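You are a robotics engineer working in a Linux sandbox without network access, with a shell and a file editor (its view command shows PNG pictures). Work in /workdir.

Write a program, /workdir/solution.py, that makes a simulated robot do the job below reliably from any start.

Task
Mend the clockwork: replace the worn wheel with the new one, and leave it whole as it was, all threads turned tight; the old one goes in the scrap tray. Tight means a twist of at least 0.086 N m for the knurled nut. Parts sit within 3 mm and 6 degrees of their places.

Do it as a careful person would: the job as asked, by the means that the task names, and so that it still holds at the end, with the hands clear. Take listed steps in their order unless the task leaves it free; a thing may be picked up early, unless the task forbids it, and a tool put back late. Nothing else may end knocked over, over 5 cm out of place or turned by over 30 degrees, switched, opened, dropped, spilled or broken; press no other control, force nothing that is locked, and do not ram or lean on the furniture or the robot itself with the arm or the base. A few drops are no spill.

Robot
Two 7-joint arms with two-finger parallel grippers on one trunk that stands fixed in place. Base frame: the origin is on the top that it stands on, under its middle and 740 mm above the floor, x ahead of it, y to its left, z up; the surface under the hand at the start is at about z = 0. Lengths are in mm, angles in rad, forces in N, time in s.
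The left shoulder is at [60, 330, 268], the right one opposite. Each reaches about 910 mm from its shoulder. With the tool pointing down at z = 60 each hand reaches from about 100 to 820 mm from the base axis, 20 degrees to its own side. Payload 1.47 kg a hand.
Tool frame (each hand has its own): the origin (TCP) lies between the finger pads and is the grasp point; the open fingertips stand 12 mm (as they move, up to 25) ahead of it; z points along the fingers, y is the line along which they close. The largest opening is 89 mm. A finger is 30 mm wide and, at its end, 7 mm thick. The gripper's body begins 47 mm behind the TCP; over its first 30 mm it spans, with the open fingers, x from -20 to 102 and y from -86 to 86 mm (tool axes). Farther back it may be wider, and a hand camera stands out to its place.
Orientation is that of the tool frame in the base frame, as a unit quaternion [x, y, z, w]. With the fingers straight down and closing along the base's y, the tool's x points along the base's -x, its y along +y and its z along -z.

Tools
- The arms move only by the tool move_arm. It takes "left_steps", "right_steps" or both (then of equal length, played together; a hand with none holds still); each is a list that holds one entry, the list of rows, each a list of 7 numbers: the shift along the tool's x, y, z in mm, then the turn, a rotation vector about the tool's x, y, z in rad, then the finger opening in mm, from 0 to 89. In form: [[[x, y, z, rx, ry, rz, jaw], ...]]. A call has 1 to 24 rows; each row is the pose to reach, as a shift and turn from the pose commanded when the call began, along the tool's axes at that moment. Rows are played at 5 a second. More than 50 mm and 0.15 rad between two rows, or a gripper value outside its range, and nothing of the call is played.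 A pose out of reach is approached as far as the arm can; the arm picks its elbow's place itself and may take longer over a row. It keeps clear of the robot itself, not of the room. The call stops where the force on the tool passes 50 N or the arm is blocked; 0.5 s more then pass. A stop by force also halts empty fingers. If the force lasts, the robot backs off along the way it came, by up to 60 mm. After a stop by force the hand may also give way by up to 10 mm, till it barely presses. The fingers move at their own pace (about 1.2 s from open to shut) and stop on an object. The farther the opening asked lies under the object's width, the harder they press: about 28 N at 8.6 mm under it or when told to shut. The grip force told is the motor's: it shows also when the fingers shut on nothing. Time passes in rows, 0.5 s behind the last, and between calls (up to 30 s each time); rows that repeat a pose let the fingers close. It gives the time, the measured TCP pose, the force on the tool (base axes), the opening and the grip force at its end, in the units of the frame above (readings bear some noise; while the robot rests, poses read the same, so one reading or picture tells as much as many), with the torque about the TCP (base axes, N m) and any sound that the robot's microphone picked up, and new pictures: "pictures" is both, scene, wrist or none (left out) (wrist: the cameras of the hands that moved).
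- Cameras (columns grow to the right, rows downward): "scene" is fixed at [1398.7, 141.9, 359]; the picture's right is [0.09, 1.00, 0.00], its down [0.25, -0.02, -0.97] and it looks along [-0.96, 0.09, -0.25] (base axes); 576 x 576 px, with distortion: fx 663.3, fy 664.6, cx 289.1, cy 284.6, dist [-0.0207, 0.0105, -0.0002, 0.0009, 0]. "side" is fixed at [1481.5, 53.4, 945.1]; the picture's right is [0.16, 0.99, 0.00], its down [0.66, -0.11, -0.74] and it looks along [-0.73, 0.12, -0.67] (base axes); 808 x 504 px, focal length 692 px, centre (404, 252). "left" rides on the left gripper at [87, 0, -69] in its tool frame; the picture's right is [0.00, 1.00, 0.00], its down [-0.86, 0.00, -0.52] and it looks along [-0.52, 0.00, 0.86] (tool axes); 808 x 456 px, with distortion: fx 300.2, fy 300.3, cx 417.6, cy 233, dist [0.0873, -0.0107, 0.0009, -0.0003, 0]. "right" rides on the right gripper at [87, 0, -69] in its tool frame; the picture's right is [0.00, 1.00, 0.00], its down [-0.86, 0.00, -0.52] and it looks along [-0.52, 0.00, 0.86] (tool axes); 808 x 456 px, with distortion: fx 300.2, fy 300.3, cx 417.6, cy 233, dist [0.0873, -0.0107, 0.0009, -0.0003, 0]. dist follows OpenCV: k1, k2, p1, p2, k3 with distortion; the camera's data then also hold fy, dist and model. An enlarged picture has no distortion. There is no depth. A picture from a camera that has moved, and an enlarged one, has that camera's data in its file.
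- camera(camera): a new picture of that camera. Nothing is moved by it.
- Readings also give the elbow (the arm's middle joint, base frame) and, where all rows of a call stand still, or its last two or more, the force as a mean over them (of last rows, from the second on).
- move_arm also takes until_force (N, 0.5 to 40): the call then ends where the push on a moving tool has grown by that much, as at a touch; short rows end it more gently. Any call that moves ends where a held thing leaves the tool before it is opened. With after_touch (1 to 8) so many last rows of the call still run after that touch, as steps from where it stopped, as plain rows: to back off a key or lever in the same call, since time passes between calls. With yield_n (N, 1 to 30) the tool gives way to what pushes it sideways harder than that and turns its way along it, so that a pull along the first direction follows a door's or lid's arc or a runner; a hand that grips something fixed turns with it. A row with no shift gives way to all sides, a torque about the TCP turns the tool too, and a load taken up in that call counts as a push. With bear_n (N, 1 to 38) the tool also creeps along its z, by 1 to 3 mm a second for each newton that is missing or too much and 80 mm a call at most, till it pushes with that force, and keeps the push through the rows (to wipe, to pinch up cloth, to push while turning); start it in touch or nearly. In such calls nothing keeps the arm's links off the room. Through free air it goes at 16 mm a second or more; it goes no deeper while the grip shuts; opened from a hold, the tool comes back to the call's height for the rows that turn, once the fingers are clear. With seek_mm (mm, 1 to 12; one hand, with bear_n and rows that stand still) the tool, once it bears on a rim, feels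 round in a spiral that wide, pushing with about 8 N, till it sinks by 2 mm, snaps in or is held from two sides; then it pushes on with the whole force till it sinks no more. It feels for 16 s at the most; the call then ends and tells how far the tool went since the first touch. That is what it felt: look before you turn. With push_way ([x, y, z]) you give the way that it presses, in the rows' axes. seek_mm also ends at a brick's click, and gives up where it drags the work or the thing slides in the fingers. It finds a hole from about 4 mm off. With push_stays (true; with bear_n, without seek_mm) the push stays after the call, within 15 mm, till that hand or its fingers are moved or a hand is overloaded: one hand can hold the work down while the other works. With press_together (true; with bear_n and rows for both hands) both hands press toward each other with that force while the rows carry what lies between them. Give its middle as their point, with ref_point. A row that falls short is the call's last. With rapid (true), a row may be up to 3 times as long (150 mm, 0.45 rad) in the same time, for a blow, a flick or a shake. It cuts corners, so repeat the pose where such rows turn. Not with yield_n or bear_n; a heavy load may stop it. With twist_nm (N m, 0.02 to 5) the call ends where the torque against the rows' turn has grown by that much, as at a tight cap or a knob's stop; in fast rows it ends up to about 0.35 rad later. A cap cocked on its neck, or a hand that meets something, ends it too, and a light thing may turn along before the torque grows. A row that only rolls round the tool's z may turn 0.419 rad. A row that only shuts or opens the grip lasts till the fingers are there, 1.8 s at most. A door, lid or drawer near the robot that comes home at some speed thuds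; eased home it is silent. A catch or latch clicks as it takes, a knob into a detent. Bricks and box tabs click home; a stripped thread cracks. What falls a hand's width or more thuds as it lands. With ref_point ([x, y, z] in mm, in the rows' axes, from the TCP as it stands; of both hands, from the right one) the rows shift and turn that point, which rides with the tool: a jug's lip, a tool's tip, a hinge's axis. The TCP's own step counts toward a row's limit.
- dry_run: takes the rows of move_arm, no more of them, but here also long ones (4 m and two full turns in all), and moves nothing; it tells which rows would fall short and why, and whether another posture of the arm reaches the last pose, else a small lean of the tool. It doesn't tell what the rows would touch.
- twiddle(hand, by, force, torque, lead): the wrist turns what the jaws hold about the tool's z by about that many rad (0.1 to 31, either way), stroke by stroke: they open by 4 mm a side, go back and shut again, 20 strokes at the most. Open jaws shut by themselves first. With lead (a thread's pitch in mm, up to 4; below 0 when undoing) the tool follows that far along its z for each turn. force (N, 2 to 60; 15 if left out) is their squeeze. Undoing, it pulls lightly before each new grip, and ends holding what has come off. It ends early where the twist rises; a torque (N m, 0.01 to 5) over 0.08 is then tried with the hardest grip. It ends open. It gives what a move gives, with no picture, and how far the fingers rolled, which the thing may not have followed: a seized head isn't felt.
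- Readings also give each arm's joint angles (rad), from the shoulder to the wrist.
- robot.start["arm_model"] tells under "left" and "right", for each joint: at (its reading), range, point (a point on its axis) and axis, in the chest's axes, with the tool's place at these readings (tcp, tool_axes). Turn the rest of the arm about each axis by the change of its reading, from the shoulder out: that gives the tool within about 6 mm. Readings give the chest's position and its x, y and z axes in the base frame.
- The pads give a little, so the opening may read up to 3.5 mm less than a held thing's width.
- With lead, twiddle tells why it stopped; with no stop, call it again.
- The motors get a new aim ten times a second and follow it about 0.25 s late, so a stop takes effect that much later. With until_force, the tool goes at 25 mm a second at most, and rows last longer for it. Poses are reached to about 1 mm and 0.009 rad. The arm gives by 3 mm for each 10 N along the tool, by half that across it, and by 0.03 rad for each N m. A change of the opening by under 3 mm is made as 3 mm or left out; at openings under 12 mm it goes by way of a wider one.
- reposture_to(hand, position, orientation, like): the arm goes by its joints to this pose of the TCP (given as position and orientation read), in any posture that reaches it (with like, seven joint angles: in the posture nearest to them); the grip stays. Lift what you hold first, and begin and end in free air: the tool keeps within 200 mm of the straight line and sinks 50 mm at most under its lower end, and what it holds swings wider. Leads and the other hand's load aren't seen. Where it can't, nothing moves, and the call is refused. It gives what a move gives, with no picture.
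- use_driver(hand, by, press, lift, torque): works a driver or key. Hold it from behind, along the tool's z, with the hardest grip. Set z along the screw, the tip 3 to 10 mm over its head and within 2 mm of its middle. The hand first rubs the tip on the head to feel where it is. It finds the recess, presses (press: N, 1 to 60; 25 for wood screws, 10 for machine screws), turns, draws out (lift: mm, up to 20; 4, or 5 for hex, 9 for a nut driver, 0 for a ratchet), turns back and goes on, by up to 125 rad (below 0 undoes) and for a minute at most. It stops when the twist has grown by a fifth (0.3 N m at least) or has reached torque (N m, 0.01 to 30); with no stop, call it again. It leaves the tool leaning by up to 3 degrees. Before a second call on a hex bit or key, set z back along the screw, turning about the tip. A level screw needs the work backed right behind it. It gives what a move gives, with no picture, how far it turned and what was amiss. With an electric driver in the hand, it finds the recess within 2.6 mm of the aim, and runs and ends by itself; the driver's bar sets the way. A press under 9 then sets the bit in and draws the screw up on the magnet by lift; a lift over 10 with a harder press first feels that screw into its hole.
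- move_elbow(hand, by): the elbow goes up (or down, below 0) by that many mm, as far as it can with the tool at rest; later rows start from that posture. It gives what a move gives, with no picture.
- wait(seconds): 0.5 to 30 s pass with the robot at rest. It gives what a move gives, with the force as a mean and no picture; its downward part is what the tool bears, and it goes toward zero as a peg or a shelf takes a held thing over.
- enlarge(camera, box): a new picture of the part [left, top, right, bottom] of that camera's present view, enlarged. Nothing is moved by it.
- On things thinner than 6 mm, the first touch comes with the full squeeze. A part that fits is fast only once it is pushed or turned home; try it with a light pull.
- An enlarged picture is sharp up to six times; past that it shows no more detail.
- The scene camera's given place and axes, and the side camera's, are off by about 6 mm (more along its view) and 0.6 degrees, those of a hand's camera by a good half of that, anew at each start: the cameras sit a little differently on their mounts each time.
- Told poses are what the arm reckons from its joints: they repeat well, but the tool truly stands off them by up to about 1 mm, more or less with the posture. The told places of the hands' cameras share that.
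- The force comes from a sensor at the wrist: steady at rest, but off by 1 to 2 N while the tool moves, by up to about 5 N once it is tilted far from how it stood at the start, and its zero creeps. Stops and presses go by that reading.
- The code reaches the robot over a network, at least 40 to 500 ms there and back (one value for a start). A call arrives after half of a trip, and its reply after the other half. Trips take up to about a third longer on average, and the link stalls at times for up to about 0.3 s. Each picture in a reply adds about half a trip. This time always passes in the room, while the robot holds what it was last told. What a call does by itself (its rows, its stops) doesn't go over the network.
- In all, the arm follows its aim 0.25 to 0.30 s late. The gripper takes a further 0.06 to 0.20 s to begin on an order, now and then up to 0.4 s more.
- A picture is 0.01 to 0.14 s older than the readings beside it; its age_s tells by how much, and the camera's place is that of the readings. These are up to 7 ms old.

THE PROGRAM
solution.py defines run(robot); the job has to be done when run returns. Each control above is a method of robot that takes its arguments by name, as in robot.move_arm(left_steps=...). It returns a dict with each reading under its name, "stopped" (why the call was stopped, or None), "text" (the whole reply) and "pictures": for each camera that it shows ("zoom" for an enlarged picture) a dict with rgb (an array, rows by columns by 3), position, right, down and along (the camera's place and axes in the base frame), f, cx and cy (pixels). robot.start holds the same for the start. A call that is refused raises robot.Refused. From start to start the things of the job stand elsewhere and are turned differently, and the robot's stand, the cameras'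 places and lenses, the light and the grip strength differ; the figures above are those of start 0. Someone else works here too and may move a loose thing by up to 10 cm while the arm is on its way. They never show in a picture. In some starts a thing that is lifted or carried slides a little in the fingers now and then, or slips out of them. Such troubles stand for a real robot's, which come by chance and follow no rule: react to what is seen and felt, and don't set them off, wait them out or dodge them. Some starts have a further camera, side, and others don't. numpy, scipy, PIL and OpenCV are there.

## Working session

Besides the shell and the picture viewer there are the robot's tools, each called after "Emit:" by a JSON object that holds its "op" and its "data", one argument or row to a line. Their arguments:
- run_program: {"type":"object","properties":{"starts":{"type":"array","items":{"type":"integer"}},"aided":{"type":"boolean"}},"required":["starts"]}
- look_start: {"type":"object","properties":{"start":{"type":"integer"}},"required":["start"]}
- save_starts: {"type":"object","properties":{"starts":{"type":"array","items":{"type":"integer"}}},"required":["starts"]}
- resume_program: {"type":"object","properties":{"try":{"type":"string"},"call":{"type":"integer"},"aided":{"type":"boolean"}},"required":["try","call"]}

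Start 0 reads:
clock: 0.0
left_position: [383.6, 372.0, 285.6]
left_orientation: [0.0, 1.0, 0.0, 0.0]
left_contact_force: [-0.2, -0.1, 0.0]
left_wrist_torque: [0.02, -0.03, 0.0]
left_width: 88.7
left_finger_force: 0.1
left_joint angles: [-0.927, -0.668, 0.611, 2.344, 0.37, 1.384, 2.646]
left_elbow: [-4.9, 194.1, 525.0]
right_position: [510.8, -56.2, 361.7]
right_orientation: [0.0, 1.0, 0.0, 0.0]
right_contact_force: [0.0, 0.1, 0.0]
right_wrist_torque: [-0.01, 0.0, 0.0]
right_width: 88.7
right_finger_force: 0.1
right_joint angles: [0.262, 0.195, 0.33, 1.429, -0.063, 1.527, -2.553]
right_elbow: [158.0, -286.1, 546.0]
chest position: [-0.0, -0.0, 268.1]
chest axes: [[1.0, 0.0002, 0.0], [-0.0002, 1.0, 0.0], [0.0, 0.0, 1.0]]
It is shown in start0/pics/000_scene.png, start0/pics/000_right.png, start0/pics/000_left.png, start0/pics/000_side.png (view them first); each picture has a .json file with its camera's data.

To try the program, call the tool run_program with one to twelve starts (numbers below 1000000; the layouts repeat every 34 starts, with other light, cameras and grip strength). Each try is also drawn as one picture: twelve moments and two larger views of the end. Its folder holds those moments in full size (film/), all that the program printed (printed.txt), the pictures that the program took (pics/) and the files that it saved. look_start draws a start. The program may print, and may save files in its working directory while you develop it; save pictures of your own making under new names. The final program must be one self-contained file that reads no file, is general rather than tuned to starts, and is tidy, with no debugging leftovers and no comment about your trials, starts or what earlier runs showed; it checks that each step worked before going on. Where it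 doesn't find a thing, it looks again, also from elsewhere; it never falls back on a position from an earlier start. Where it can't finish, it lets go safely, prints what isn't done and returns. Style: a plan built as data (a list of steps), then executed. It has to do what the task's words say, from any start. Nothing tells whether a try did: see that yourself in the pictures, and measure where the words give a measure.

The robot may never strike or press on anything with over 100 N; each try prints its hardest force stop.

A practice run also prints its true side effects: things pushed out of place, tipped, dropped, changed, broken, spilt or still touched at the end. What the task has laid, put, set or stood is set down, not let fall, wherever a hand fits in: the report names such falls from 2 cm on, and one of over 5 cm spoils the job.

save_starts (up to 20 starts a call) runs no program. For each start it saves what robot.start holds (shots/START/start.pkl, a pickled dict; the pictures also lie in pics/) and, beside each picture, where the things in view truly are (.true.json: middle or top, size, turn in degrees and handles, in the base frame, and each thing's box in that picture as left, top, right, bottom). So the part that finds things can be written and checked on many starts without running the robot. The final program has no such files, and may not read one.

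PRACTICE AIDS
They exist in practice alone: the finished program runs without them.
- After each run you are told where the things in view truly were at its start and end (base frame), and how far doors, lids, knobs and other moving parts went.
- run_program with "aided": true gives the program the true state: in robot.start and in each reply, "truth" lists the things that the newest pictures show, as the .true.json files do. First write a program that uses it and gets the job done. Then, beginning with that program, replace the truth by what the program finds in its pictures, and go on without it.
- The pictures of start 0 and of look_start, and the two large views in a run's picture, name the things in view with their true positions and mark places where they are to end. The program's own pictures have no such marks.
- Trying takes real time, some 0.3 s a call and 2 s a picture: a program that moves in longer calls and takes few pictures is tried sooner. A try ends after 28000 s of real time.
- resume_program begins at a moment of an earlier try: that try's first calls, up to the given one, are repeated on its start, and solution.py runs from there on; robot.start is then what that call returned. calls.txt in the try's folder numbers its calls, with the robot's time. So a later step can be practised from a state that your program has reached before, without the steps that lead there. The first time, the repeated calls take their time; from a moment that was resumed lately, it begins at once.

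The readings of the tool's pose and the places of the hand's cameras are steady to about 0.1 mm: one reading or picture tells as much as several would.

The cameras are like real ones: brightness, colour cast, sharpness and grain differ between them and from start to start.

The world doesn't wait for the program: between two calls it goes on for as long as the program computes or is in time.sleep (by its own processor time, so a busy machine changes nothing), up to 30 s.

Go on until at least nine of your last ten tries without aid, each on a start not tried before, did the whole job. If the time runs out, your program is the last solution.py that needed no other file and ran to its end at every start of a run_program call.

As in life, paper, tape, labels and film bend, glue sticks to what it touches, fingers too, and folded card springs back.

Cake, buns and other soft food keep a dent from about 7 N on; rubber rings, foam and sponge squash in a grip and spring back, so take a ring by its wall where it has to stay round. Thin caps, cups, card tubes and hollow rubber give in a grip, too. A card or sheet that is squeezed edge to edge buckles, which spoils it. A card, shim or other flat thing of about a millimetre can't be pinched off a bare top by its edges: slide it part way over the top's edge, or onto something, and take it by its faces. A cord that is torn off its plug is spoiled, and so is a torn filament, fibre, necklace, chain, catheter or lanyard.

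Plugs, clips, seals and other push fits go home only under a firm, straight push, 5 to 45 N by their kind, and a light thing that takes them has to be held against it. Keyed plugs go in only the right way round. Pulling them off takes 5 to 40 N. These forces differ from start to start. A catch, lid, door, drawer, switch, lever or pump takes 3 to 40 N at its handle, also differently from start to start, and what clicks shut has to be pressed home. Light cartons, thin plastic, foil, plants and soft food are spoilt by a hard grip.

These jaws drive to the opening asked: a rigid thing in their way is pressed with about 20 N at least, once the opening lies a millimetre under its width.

```bash
cd /workdir; ls -laR . | head -50; cat start0/pics/*.json; nproc; free -g; python3 -V
```

```text
.:
total 16
drwxr-xr-x  4 agent agent 4096 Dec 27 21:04 .
drwxr-xr-x 22 root  root  4096 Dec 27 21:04 ..
drwxr-xr-x  2 agent agent 4096 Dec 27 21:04 pics
drwxr-xr-x  3 agent agent 4096 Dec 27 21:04 start0

./pics:
total 8
drwxr-xr-x 2 agent agent 4096 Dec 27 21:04 .
drwxr-xr-x 4 agent agent 4096 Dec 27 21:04 ..

./start0:
total 12
drwxr-xr-x 3 agent agent 4096 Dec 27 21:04 .
drwxr-xr-x 4 agent agent 4096 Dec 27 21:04 ..
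drwxr-xr-x 2 agent agent 4096 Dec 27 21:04 pics

./start0/pics:
total 2112
drwxr-xr-x 2 agent agent   4096 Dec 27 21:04 .
drwxr-xr-x 3 agent agent   4096 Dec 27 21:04 ..
-rw-r--r-- 1 agent agent    272 Jan  1  1970 000_left.json
-rw-r--r-- 1 agent agent 532065 Jan  1  1970 000_left.png
-rw-r--r-- 1 agent agent    271 Jan  1  1970 000_right.json
-rw-r--r-- 1 agent agent 455937 Jan  1  1970 000_right.png
-rw-r--r-- 1 agent agent    273 Jan  1  1970 000_scene.json
-rw-r--r-- 1 agent agent 540703 Jan  1  1970 000_scene.png
-rw-r--r-- 1 agent agent    192 Jan  1  1970 000_side.json
-rw-r--r-- 1 agent agent 598213 Jan  1  1970 000_side.png
{"position": [296.6, 371.7, 355.0], "right": [0.0013, 1.0, 0.0001], "down": [0.8563, -0.0011, 0.5165], "along": [0.5165, -0.0005, -0.8563], "f": 300.2, "cx": 417.6, "cy": 233.0, "fy": 300.3, "dist": [0.0873, -0.0107, 0.0009, -0.0003, 0], "model": "radial", "age_s": 0.032}{"position": [423.5, -55.8, 430.0], "right": [0.0004, 1.0, -0.001], "down": [0.8565, 0.0001, 0.5161], "along": [0.5161, -0.0012, -0.8566], "f": 300.2, "cx": 417.6, "cy": 233.0, "fy": 300.3, "dist": [0.0873, -0.0107, 0.0009, -0.0003, 0], "model": "radial", "age_s": 0.049}{"position": [1398.7, 141.9, 359.0], "right": [0.0928, 0.9957, 0.0], "down": [0.2537, -0.0237, -0.967], "along": [-0.9628, 0.0898, -0.2548], "f": 663.3, "cx": 289.1, "cy": 284.6, "fy": 664.6, "dist": [-0.0207, 0.0105, -0.0002, 0.0009, 0], "model": "radial", "age_s": 0.105}{"position": [1481.5, 53.4, 945.1], "right": [0.1634, 0.9866, 0.0], "down": [0.6642, -0.11, -0.7394], "along": [-0.7295, 0.1208, -0.6732], "f": 692.4, "cx": 404.0, "cy": 252.0, "age_s": 0.058}2
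               total        used        free      shared  buff/cache   available
Mem:               3           0           3           0           0           3
Swap:              0           0           0
Python 3.13.15
```

View /workdir/start0/pics/000_scene.png

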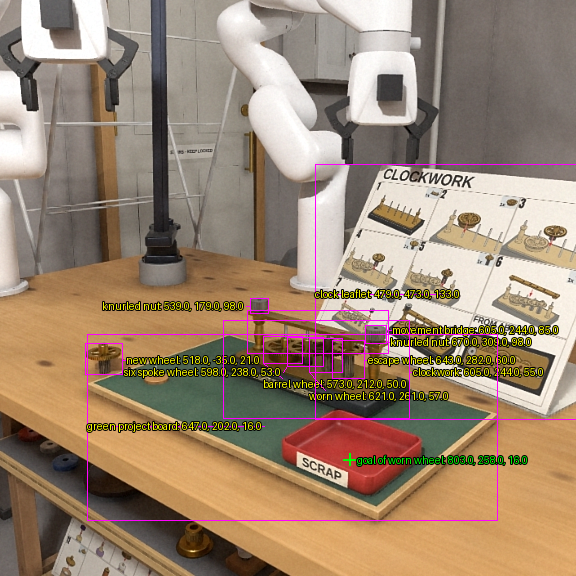

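View /workdir/start0/pics/000_right.png

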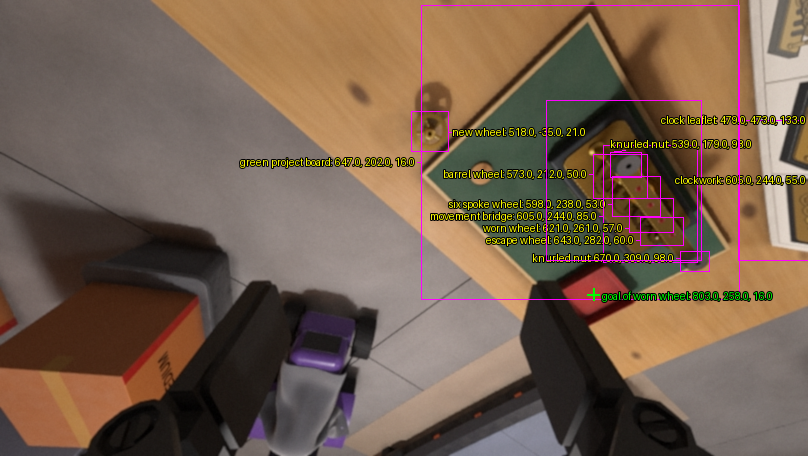

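View /workdir/start0/pics/000_left.png

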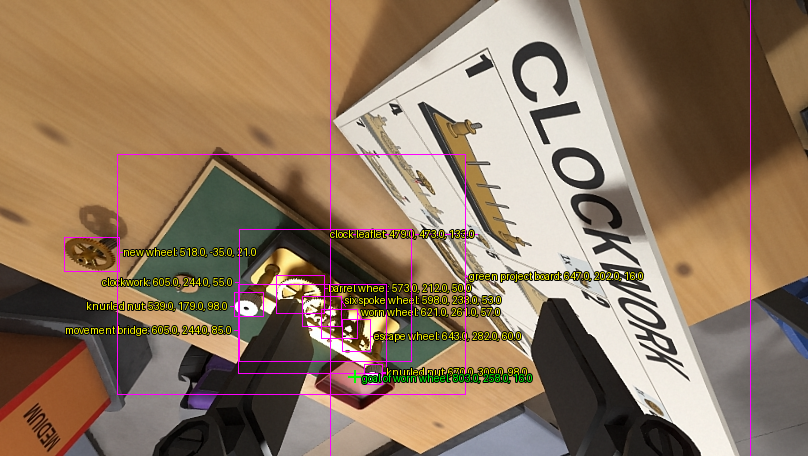

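View /workdir/start0/pics/000_side.png

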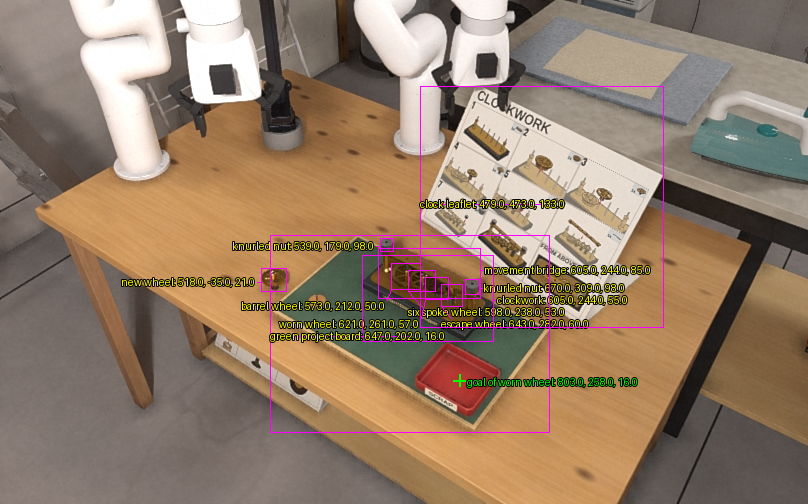

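Emit:
{"op": "save_starts", "data": {
  "starts": [0,1,2,3,4,5,6,7,8,9,10,11,12,13,14,15,16,17,18,19]
}}

```text
shots/0: start.pkl, pics/000_scene.true.json, pics/000_right.true.json, pics/000_left.true.json, pics/000_side.true.json
shots/1: start.pkl, pics/000_scene.true.json, pics/000_right.true.json, pics/000_left.true.json, pics/000_side.true.json
shots/2: start.pkl, pics/000_scene.true.json, pics/000_right.true.json, pics/000_left.true.json, pics/000_side.true.json
shots/3: start.pkl, pics/000_scene.true.json, pics/000_right.true.json, pics/000_left.true.json, pics/000_side.true.json
shots/4: start.pkl, pics/000_scene.true.json, pics/000_right.true.json, pics/000_left.true.json, pics/000_side.true.json
shots/5: start.pkl, pics/000_scene.true.json, pics/000_right.true.json, pics/000_left.true.json, pics/000_side.true.json
shots/6: start.pkl, pics/000_scene.true.json, pics/000_right.true.json, pics/000_left.true.json, pics/000_side.true.json
shots/7: start.pkl, pics/000_scene.true.json, pics/000_right.true.json, pics/000_left.true.json, pics/000_side.true.json
shots/8: start.pkl, pics/000_scene.true.json, pics/000_right.true.json, pics/000_left.true.json, pics/000_side.true.json
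shots/9: start.pkl, pics/000_scene.true.json, pics/000_right.true.json, pics/000_left.true.json, pics/000_side.true.json
shots/10: start.pkl, pics/000_scene.true.json, pics/000_right.true.json, pics/000_left.true.json, pics/000_side.true.json
shots/11: start.pkl, pics/000_scene.true.json, pics/000_right.true.json, pics/000_left.true.json, pics/000_side.true.json
start 12: the simulator could not run this start; take another
shots/13: start.pkl, pics/000_scene.true.json, pics/000_right.true.json, pics/000_left.true.json, pics/000_side.true.json
shots/14: start.pkl, pics/000_scene.true.json, pics/000_right.true.json, pics/000_left.true.json, pics/000_side.true.json
shots/15: start.pkl, pics/000_scene.true.json, pics/000_right.true.json, pics/000_left.true.json, pics/000_side.true.json
shots/16: start.pkl, pics/000_scene.true.json, pics/000_right.true.json, pics/000_left.true.json, pics/000_side.true.json
shots/17: start.pkl, pics/000_scene.true.json, pics/000_right.true.json, pics/000_left.true.json, pics/000_side.true.json
shots/18: start.pkl, pics/000_scene.true.json, pics/000_right.true.json, pics/000_left.true.json, pics/000_side.true.json
shots/19: start.pkl, pics/000_scene.true.json, pics/000_right.true.json, pics/000_left.true.json, pics/000_side.true.json
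```

```bash
cd /workdir; ls shots/0 shots/0/pics; cat shots/0/pics/000_scene.true.json; echo; python3 -c "
import pickle
s=pickle.load(open('shots/0/start.pkl','rb'))
for k,v in s.items():
    if k=='pictures':
        for c,p in v.items(): print(c,{a:(b if a!='rgb' else b.shape) for a,b in p.items()})
    else: print(k,':',v)
"; pip list 2>/dev/null
```

```text
shots/0:
pics
start.pkl

shots/0/pics:
000_left.json
000_left.png
000_left.true.json
000_right.json
000_right.png
000_right.true.json
000_scene.json
000_scene.png
000_scene.true.json
000_side.json
000_side.png
000_side.true.json
{"time_s": 0.0, "things": [{"name": "barrel wheel", "centre": [573.0, 212.0, 50.0], "size": [57.0, 57.0, 27.0], "yaw": 45.0, "tilt": 0, "foot_top_z": [36.0, 63.0], "box": [263, 336, 302, 363]}, {"name": "six spoke wheel", "centre": [598.0, 238.0, 53.0], "size": [51.0, 51.0, 34.0], "yaw": 45.0, "tilt": 0, "foot_top_z": [36.0, 70.0], "box": [287, 337, 323, 366]}, {"name": "escape wheel", "centre": [643.0, 282.0, 60.0], "size": [37.0, 37.0, 48.0], "yaw": 45.0, "tilt": 0, "foot_top_z": [36.0, 84.0], "box": [332, 340, 364, 378]}, {"name": "new wheel", "centre": [518.0, -35.0, 21.0], "size": [45.0, 45.0, 41.0], "yaw": -85.0, "tilt": 0, "foot_top_z": [0.0, 41.0], "box": [85, 343, 122, 374]}, {"name": "movement bridge", "centre": [605.0, 244.0, 85.0], "size": [208.0, 20.0, 11.0], "yaw": 45.0, "tilt": 0, "foot_top_z": [79.0, 90.0], "box": [247, 310, 388, 353]}, {"name": "knurled nut", "centre": [539.0, 179.0, 98.0], "size": [24.0, 24.0, 16.0], "yaw": 45.0, "tilt": 0, "foot_top_z": [90.0, 106.0], "box": [250, 298, 268, 313]}, {"name": "knurled nut", "centre": [670.0, 309.0, 98.0], "size": [24.0, 24.0, 16.0], "yaw": 45.0, "tilt": 0, "foot_top_z": [90.0, 106.0], "box": [365, 325, 386, 343]}, {"name":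 "worn wheel", "centre": [621.0, 261.0, 57.0], "size": [45.0, 45.0, 41.0], "yaw": 45.0, "tilt": 0, "foot_top_z": [36.0, 77.0], "box": [309, 338, 342, 372]}, {"name": "scrap tray", "top": [803.0, 258.0, 16.0], "size": [100.0, 90.0], "yaw": 45.0}, {"name": "clock leaflet", "centre": [479.0, 473.0, 133.0], "size": [420.0, 193.0, 265.0], "yaw": 34.0, "tilt": 0, "foot_top_z": [0.0, 265.0], "box": [315, 164, 583, 419]}, {"name": "clockwork", "centre": [605.0, 244.0, 55.0], "size": [230.0, 100.0, 85.0], "yaw": 45.0, "tilt": 0, "foot_top_z": [12.0, 97.0], "box": [223, 320, 409, 418]}, {"name": "green project board", "centre": [647.0, 202.0, 16.0], "size": [440.0, 260.0, 31.0], "yaw": 45.0, "tilt": 0, "foot_top_z": [0.0, 31.0], "box": [87, 334, 497, 520]}]}
stopped : None
text : clock: 0.0
left_position: [383.6, 372.0, 285.6]
left_orientation: [0.0, 1.0, 0.0, 0.0]
left_contact_force: [-0.2, -0.1, 0.0]
left_wrist_torque: [0.02, -0.03, 0.0]
left_width: 88.7
left_finger_force: 0.1
left_joint angles: [-0.927, -0.668, 0.611, 2.344, 0.37, 1.384, 2.646]
left_elbow: [-4.9, 194.1, 525.0]
right_position: [510.8, -56.2, 361.7]
right_orientation: [0.0, 1.0, 0.0, 0.0]
right_contact_force: [0.0, 0.1, 0.0]
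right_wrist_torque: [-0.01, 0.0, 0.0]
right_width: 88.7
right_finger_force: 0.1
right_joint angles: [0.262, 0.195, 0.33, 1.429, -0.063, 1.527, -2.553]
right_elbow: [158.0, -286.1, 546.0]
chest position: [-0.0, -0.0, 268.1]
chest axes: [[1.0, 0.0002, 0.0], [-0.0002, 1.0, 0.0], [0.0, 0.0, 1.0]]
clock : 0.0
left_position : [383.6, 372.0, 285.6]
left_orientation : [0.0, 1.0, 0.0, 0.0]
left_contact_force : [-0.2, -0.1, 0.0]
left_wrist_torque : [0.02, -0.03, 0.0]
left_width : 88.7
left_finger_force : 0.1
left_joint angles : [-0.927, -0.668, 0.611, 2.344, 0.37, 1.384, 2.646]
left_elbow : [-4.9, 194.1, 525.0]
right_position : [510.8, -56.2, 361.7]
right_orientation : [0.0, 1.0, 0.0, 0.0]
right_contact_force : [0.0, 0.1, 0.0]
right_wrist_torque : [-0.01, 0.0, 0.0]
right_width : 88.7
right_finger_force : 0.1
right_joint angles : [0.262, 0.195, 0.33, 1.429, -0.063, 1.527, -2.553]
right_elbow : [158.0, -286.1, 546.0]
chest position : [-0.0, -0.0, 268.1]
chest axes : [[1.0, 0.0002, 0.0], [-0.0002, 1.0, 0.0], [0.0, 0.0, 1.0]]
scene {'position': array([1398.7,  141.9,  359. ]), 'right': array([0.0928, 0.9957, 0.    ]), 'down': array([ 0.2537, -0.0237, -0.967 ]), 'along': array([-0.9628,  0.0898, -0.2548]), 'f': 663.3, 'cx': 289.1, 'cy': 284.6, 'fy': 664.6, 'dist': array([-0.0207,  0.0105, -0.0002,  0.0009,  0.    ]), 'model': 'radial', 'age_s': 0.105, 'rgb': (576, 576, 3)}
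right {'position': array([423.5, -55.8, 430. ]), 'right': array([ 4.e-04,  1.e+00, -1.e-03]), 'down': array([8.565e-01, 1.000e-04, 5.161e-01]), 'along': array([ 0.5161, -0.0012, -0.8566]), 'f': 300.2, 'cx': 417.6, 'cy': 233.0, 'fy': 300.3, 'dist': array([ 0.0873, -0.0107,  0.0009, -0.0003,  0.    ]), 'model': 'radial', 'age_s': 0.049, 'rgb': (456, 808, 3)}
left {'position': array([296.6, 371.7, 355. ]), 'right': array([1.3e-03, 1.0e+00, 1.0e-04]), 'down': array([ 0.8563, -0.0011,  0.5165]), 'along': array([ 5.165e-01, -5.000e-04, -8.563e-01]), 'f': 300.2, 'cx': 417.6, 'cy': 233.0, 'fy': 300.3, 'dist': array([ 0.0873, -0.0107,  0.0009, -0.0003,  0.    ]), 'model': 'radial', 'age_s': 0.032, 'rgb': (456, 808, 3)}
side {'position': array([1481.5,   53.4,  945.1]), 'right': array([0.1634, 0.9866, 0.    ]), 'down': array([ 0.6642, -0.11  , -0.7394]), 'along': array([-0.7295,  0.1208, -0.6732]), 'f': 692.4, 'cx': 404.0, 'cy': 252.0, 'age_s': 0.058, 'rgb': (504, 808, 3)}
arm_model : {'left': {'at': [-0.92677, -0.66829, 0.61104, 2.3438, 0.36984, 1.38422, 2.6454], 'range': [[-3.05433, 3.05433], [-2.02458, 2.05949], [-3.05433, 3.05433], [-0.05236, 3.15905], [-3.05433, 3.05433], [-1.65806, 3.10669], [-3.05433, 3.05433]], 'point': [[60.0, 330.0, 0.0], [60.0, 330.0, 0.0], [-49.0, 184.8, 230.0], [-4.7, 193.7, 256.7], [316.5, 335.5, 264.4], [316.5, 335.5, 264.4], [383.4, 371.8, 167.4]], 'axis': [[0.0, 0.0, -1.0], [-0.7997, 0.6004, 0.0], [0.372, 0.4955, -0.7849], [-0.3847, 0.8519, 0.3555], [-0.8645, -0.4675, 0.1848], [-0.4757, 0.8796, 0.0003], [-0.0005, -0.0006, 1.0]], 'slides': [False, False, False, False, False, False, False], 'tcp': [383.5, 371.8, 17.6], 'tool_axes': [[-1.0, 0.0005, -0.0005], [0.0005, 1.0, 0.0006], [0.0005, 0.0006, -1.0]]}, 'right': {'at': [0.26162, 0.1953, 0.33057, 1.42855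, -0.06318, 1.52786, -2.55272], 'range': [[-3.05433, 3.05433], [-2.02458, 2.05949], [-3.05433, 3.05433], [-0.05236, 3.15905], [-3.05433, 3.05433], [-1.65806, 3.10669], [-3.05433, 3.05433]], 'point': [[60.0, -330.0, 0.0], [60.0, -330.0, 0.0], [114.9, -315.3, 287.5], [157.6, -286.2, 277.8], [447.6, -98.3, 340.5], [447.6, -98.3, 340.5], [510.8, -56.1, 243.5]], 'axis': [[0.0, 0.0, 1.0], [-0.2586, 0.966, 0.0], [0.1875, 0.0502, 0.981], [-0.5522, 0.8313, 0.063], [0.8307, 0.5551, -0.0428], [-0.5556, 0.8315, -0.0001], [0.0001, 0.0, -1.0]], 'slides': [False, False, False, False, False, False, False], 'tcp': [510.8, -56.1, 93.7], 'tool_axes': [[-1.0, -0.0003, -0.0001], [-0.0003, 1.0, 0.0], [0.0001, 0.0, -1.0]]}}
```

Emit:
{"op": "save_starts", "data": {
  "starts": [20,21,22,23,24,25,26,27,28,29,30,31,32,33,46]
}}

```text
shots/20: start.pkl, pics/000_scene.true.json, pics/000_right.true.json, pics/000_left.true.json, pics/000_side.true.json
shots/21: start.pkl, pics/000_scene.true.json, pics/000_right.true.json, pics/000_left.true.json, pics/000_side.true.json
shots/22: start.pkl, pics/000_scene.true.json, pics/000_right.true.json, pics/000_left.true.json, pics/000_side.true.json
shots/23: start.pkl, pics/000_scene.true.json, pics/000_right.true.json, pics/000_left.true.json, pics/000_side.true.json
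shots/24: start.pkl, pics/000_scene.true.json, pics/000_right.true.json, pics/000_left.true.json, pics/000_side.true.json
shots/25: start.pkl, pics/000_scene.true.json, pics/000_right.true.json, pics/000_left.true.json, pics/000_side.true.json
shots/26: start.pkl, pics/000_scene.true.json, pics/000_right.true.json, pics/000_left.true.json, pics/000_side.true.json
shots/27: start.pkl, pics/000_scene.true.json, pics/000_right.true.json, pics/000_left.true.json, pics/000_side.true.json
shots/28: start.pkl, pics/000_scene.true.json, pics/000_right.true.json, pics/000_left.true.json, pics/000_side.true.json
shots/29: start.pkl, pics/000_scene.true.json, pics/000_right.true.json, pics/000_left.true.json, pics/000_side.true.json
shots/30: start.pkl, pics/000_scene.true.json, pics/000_right.true.json, pics/000_left.true.json, pics/000_side.true.json
shots/31: start.pkl, pics/000_scene.true.json, pics/000_right.true.json, pics/000_left.true.json, pics/000_side.true.json
shots/32: start.pkl, pics/000_scene.true.json, pics/000_right.true.json, pics/000_left.true.json, pics/000_side.true.json
shots/33: start.pkl, pics/000_scene.true.json, pics/000_right.true.json, pics/000_left.true.json, pics/000_side.true.json
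shots/46: start.pkl, pics/000_scene.true.json, pics/000_right.true.json, pics/000_left.true.json, pics/000_side.true.json
```

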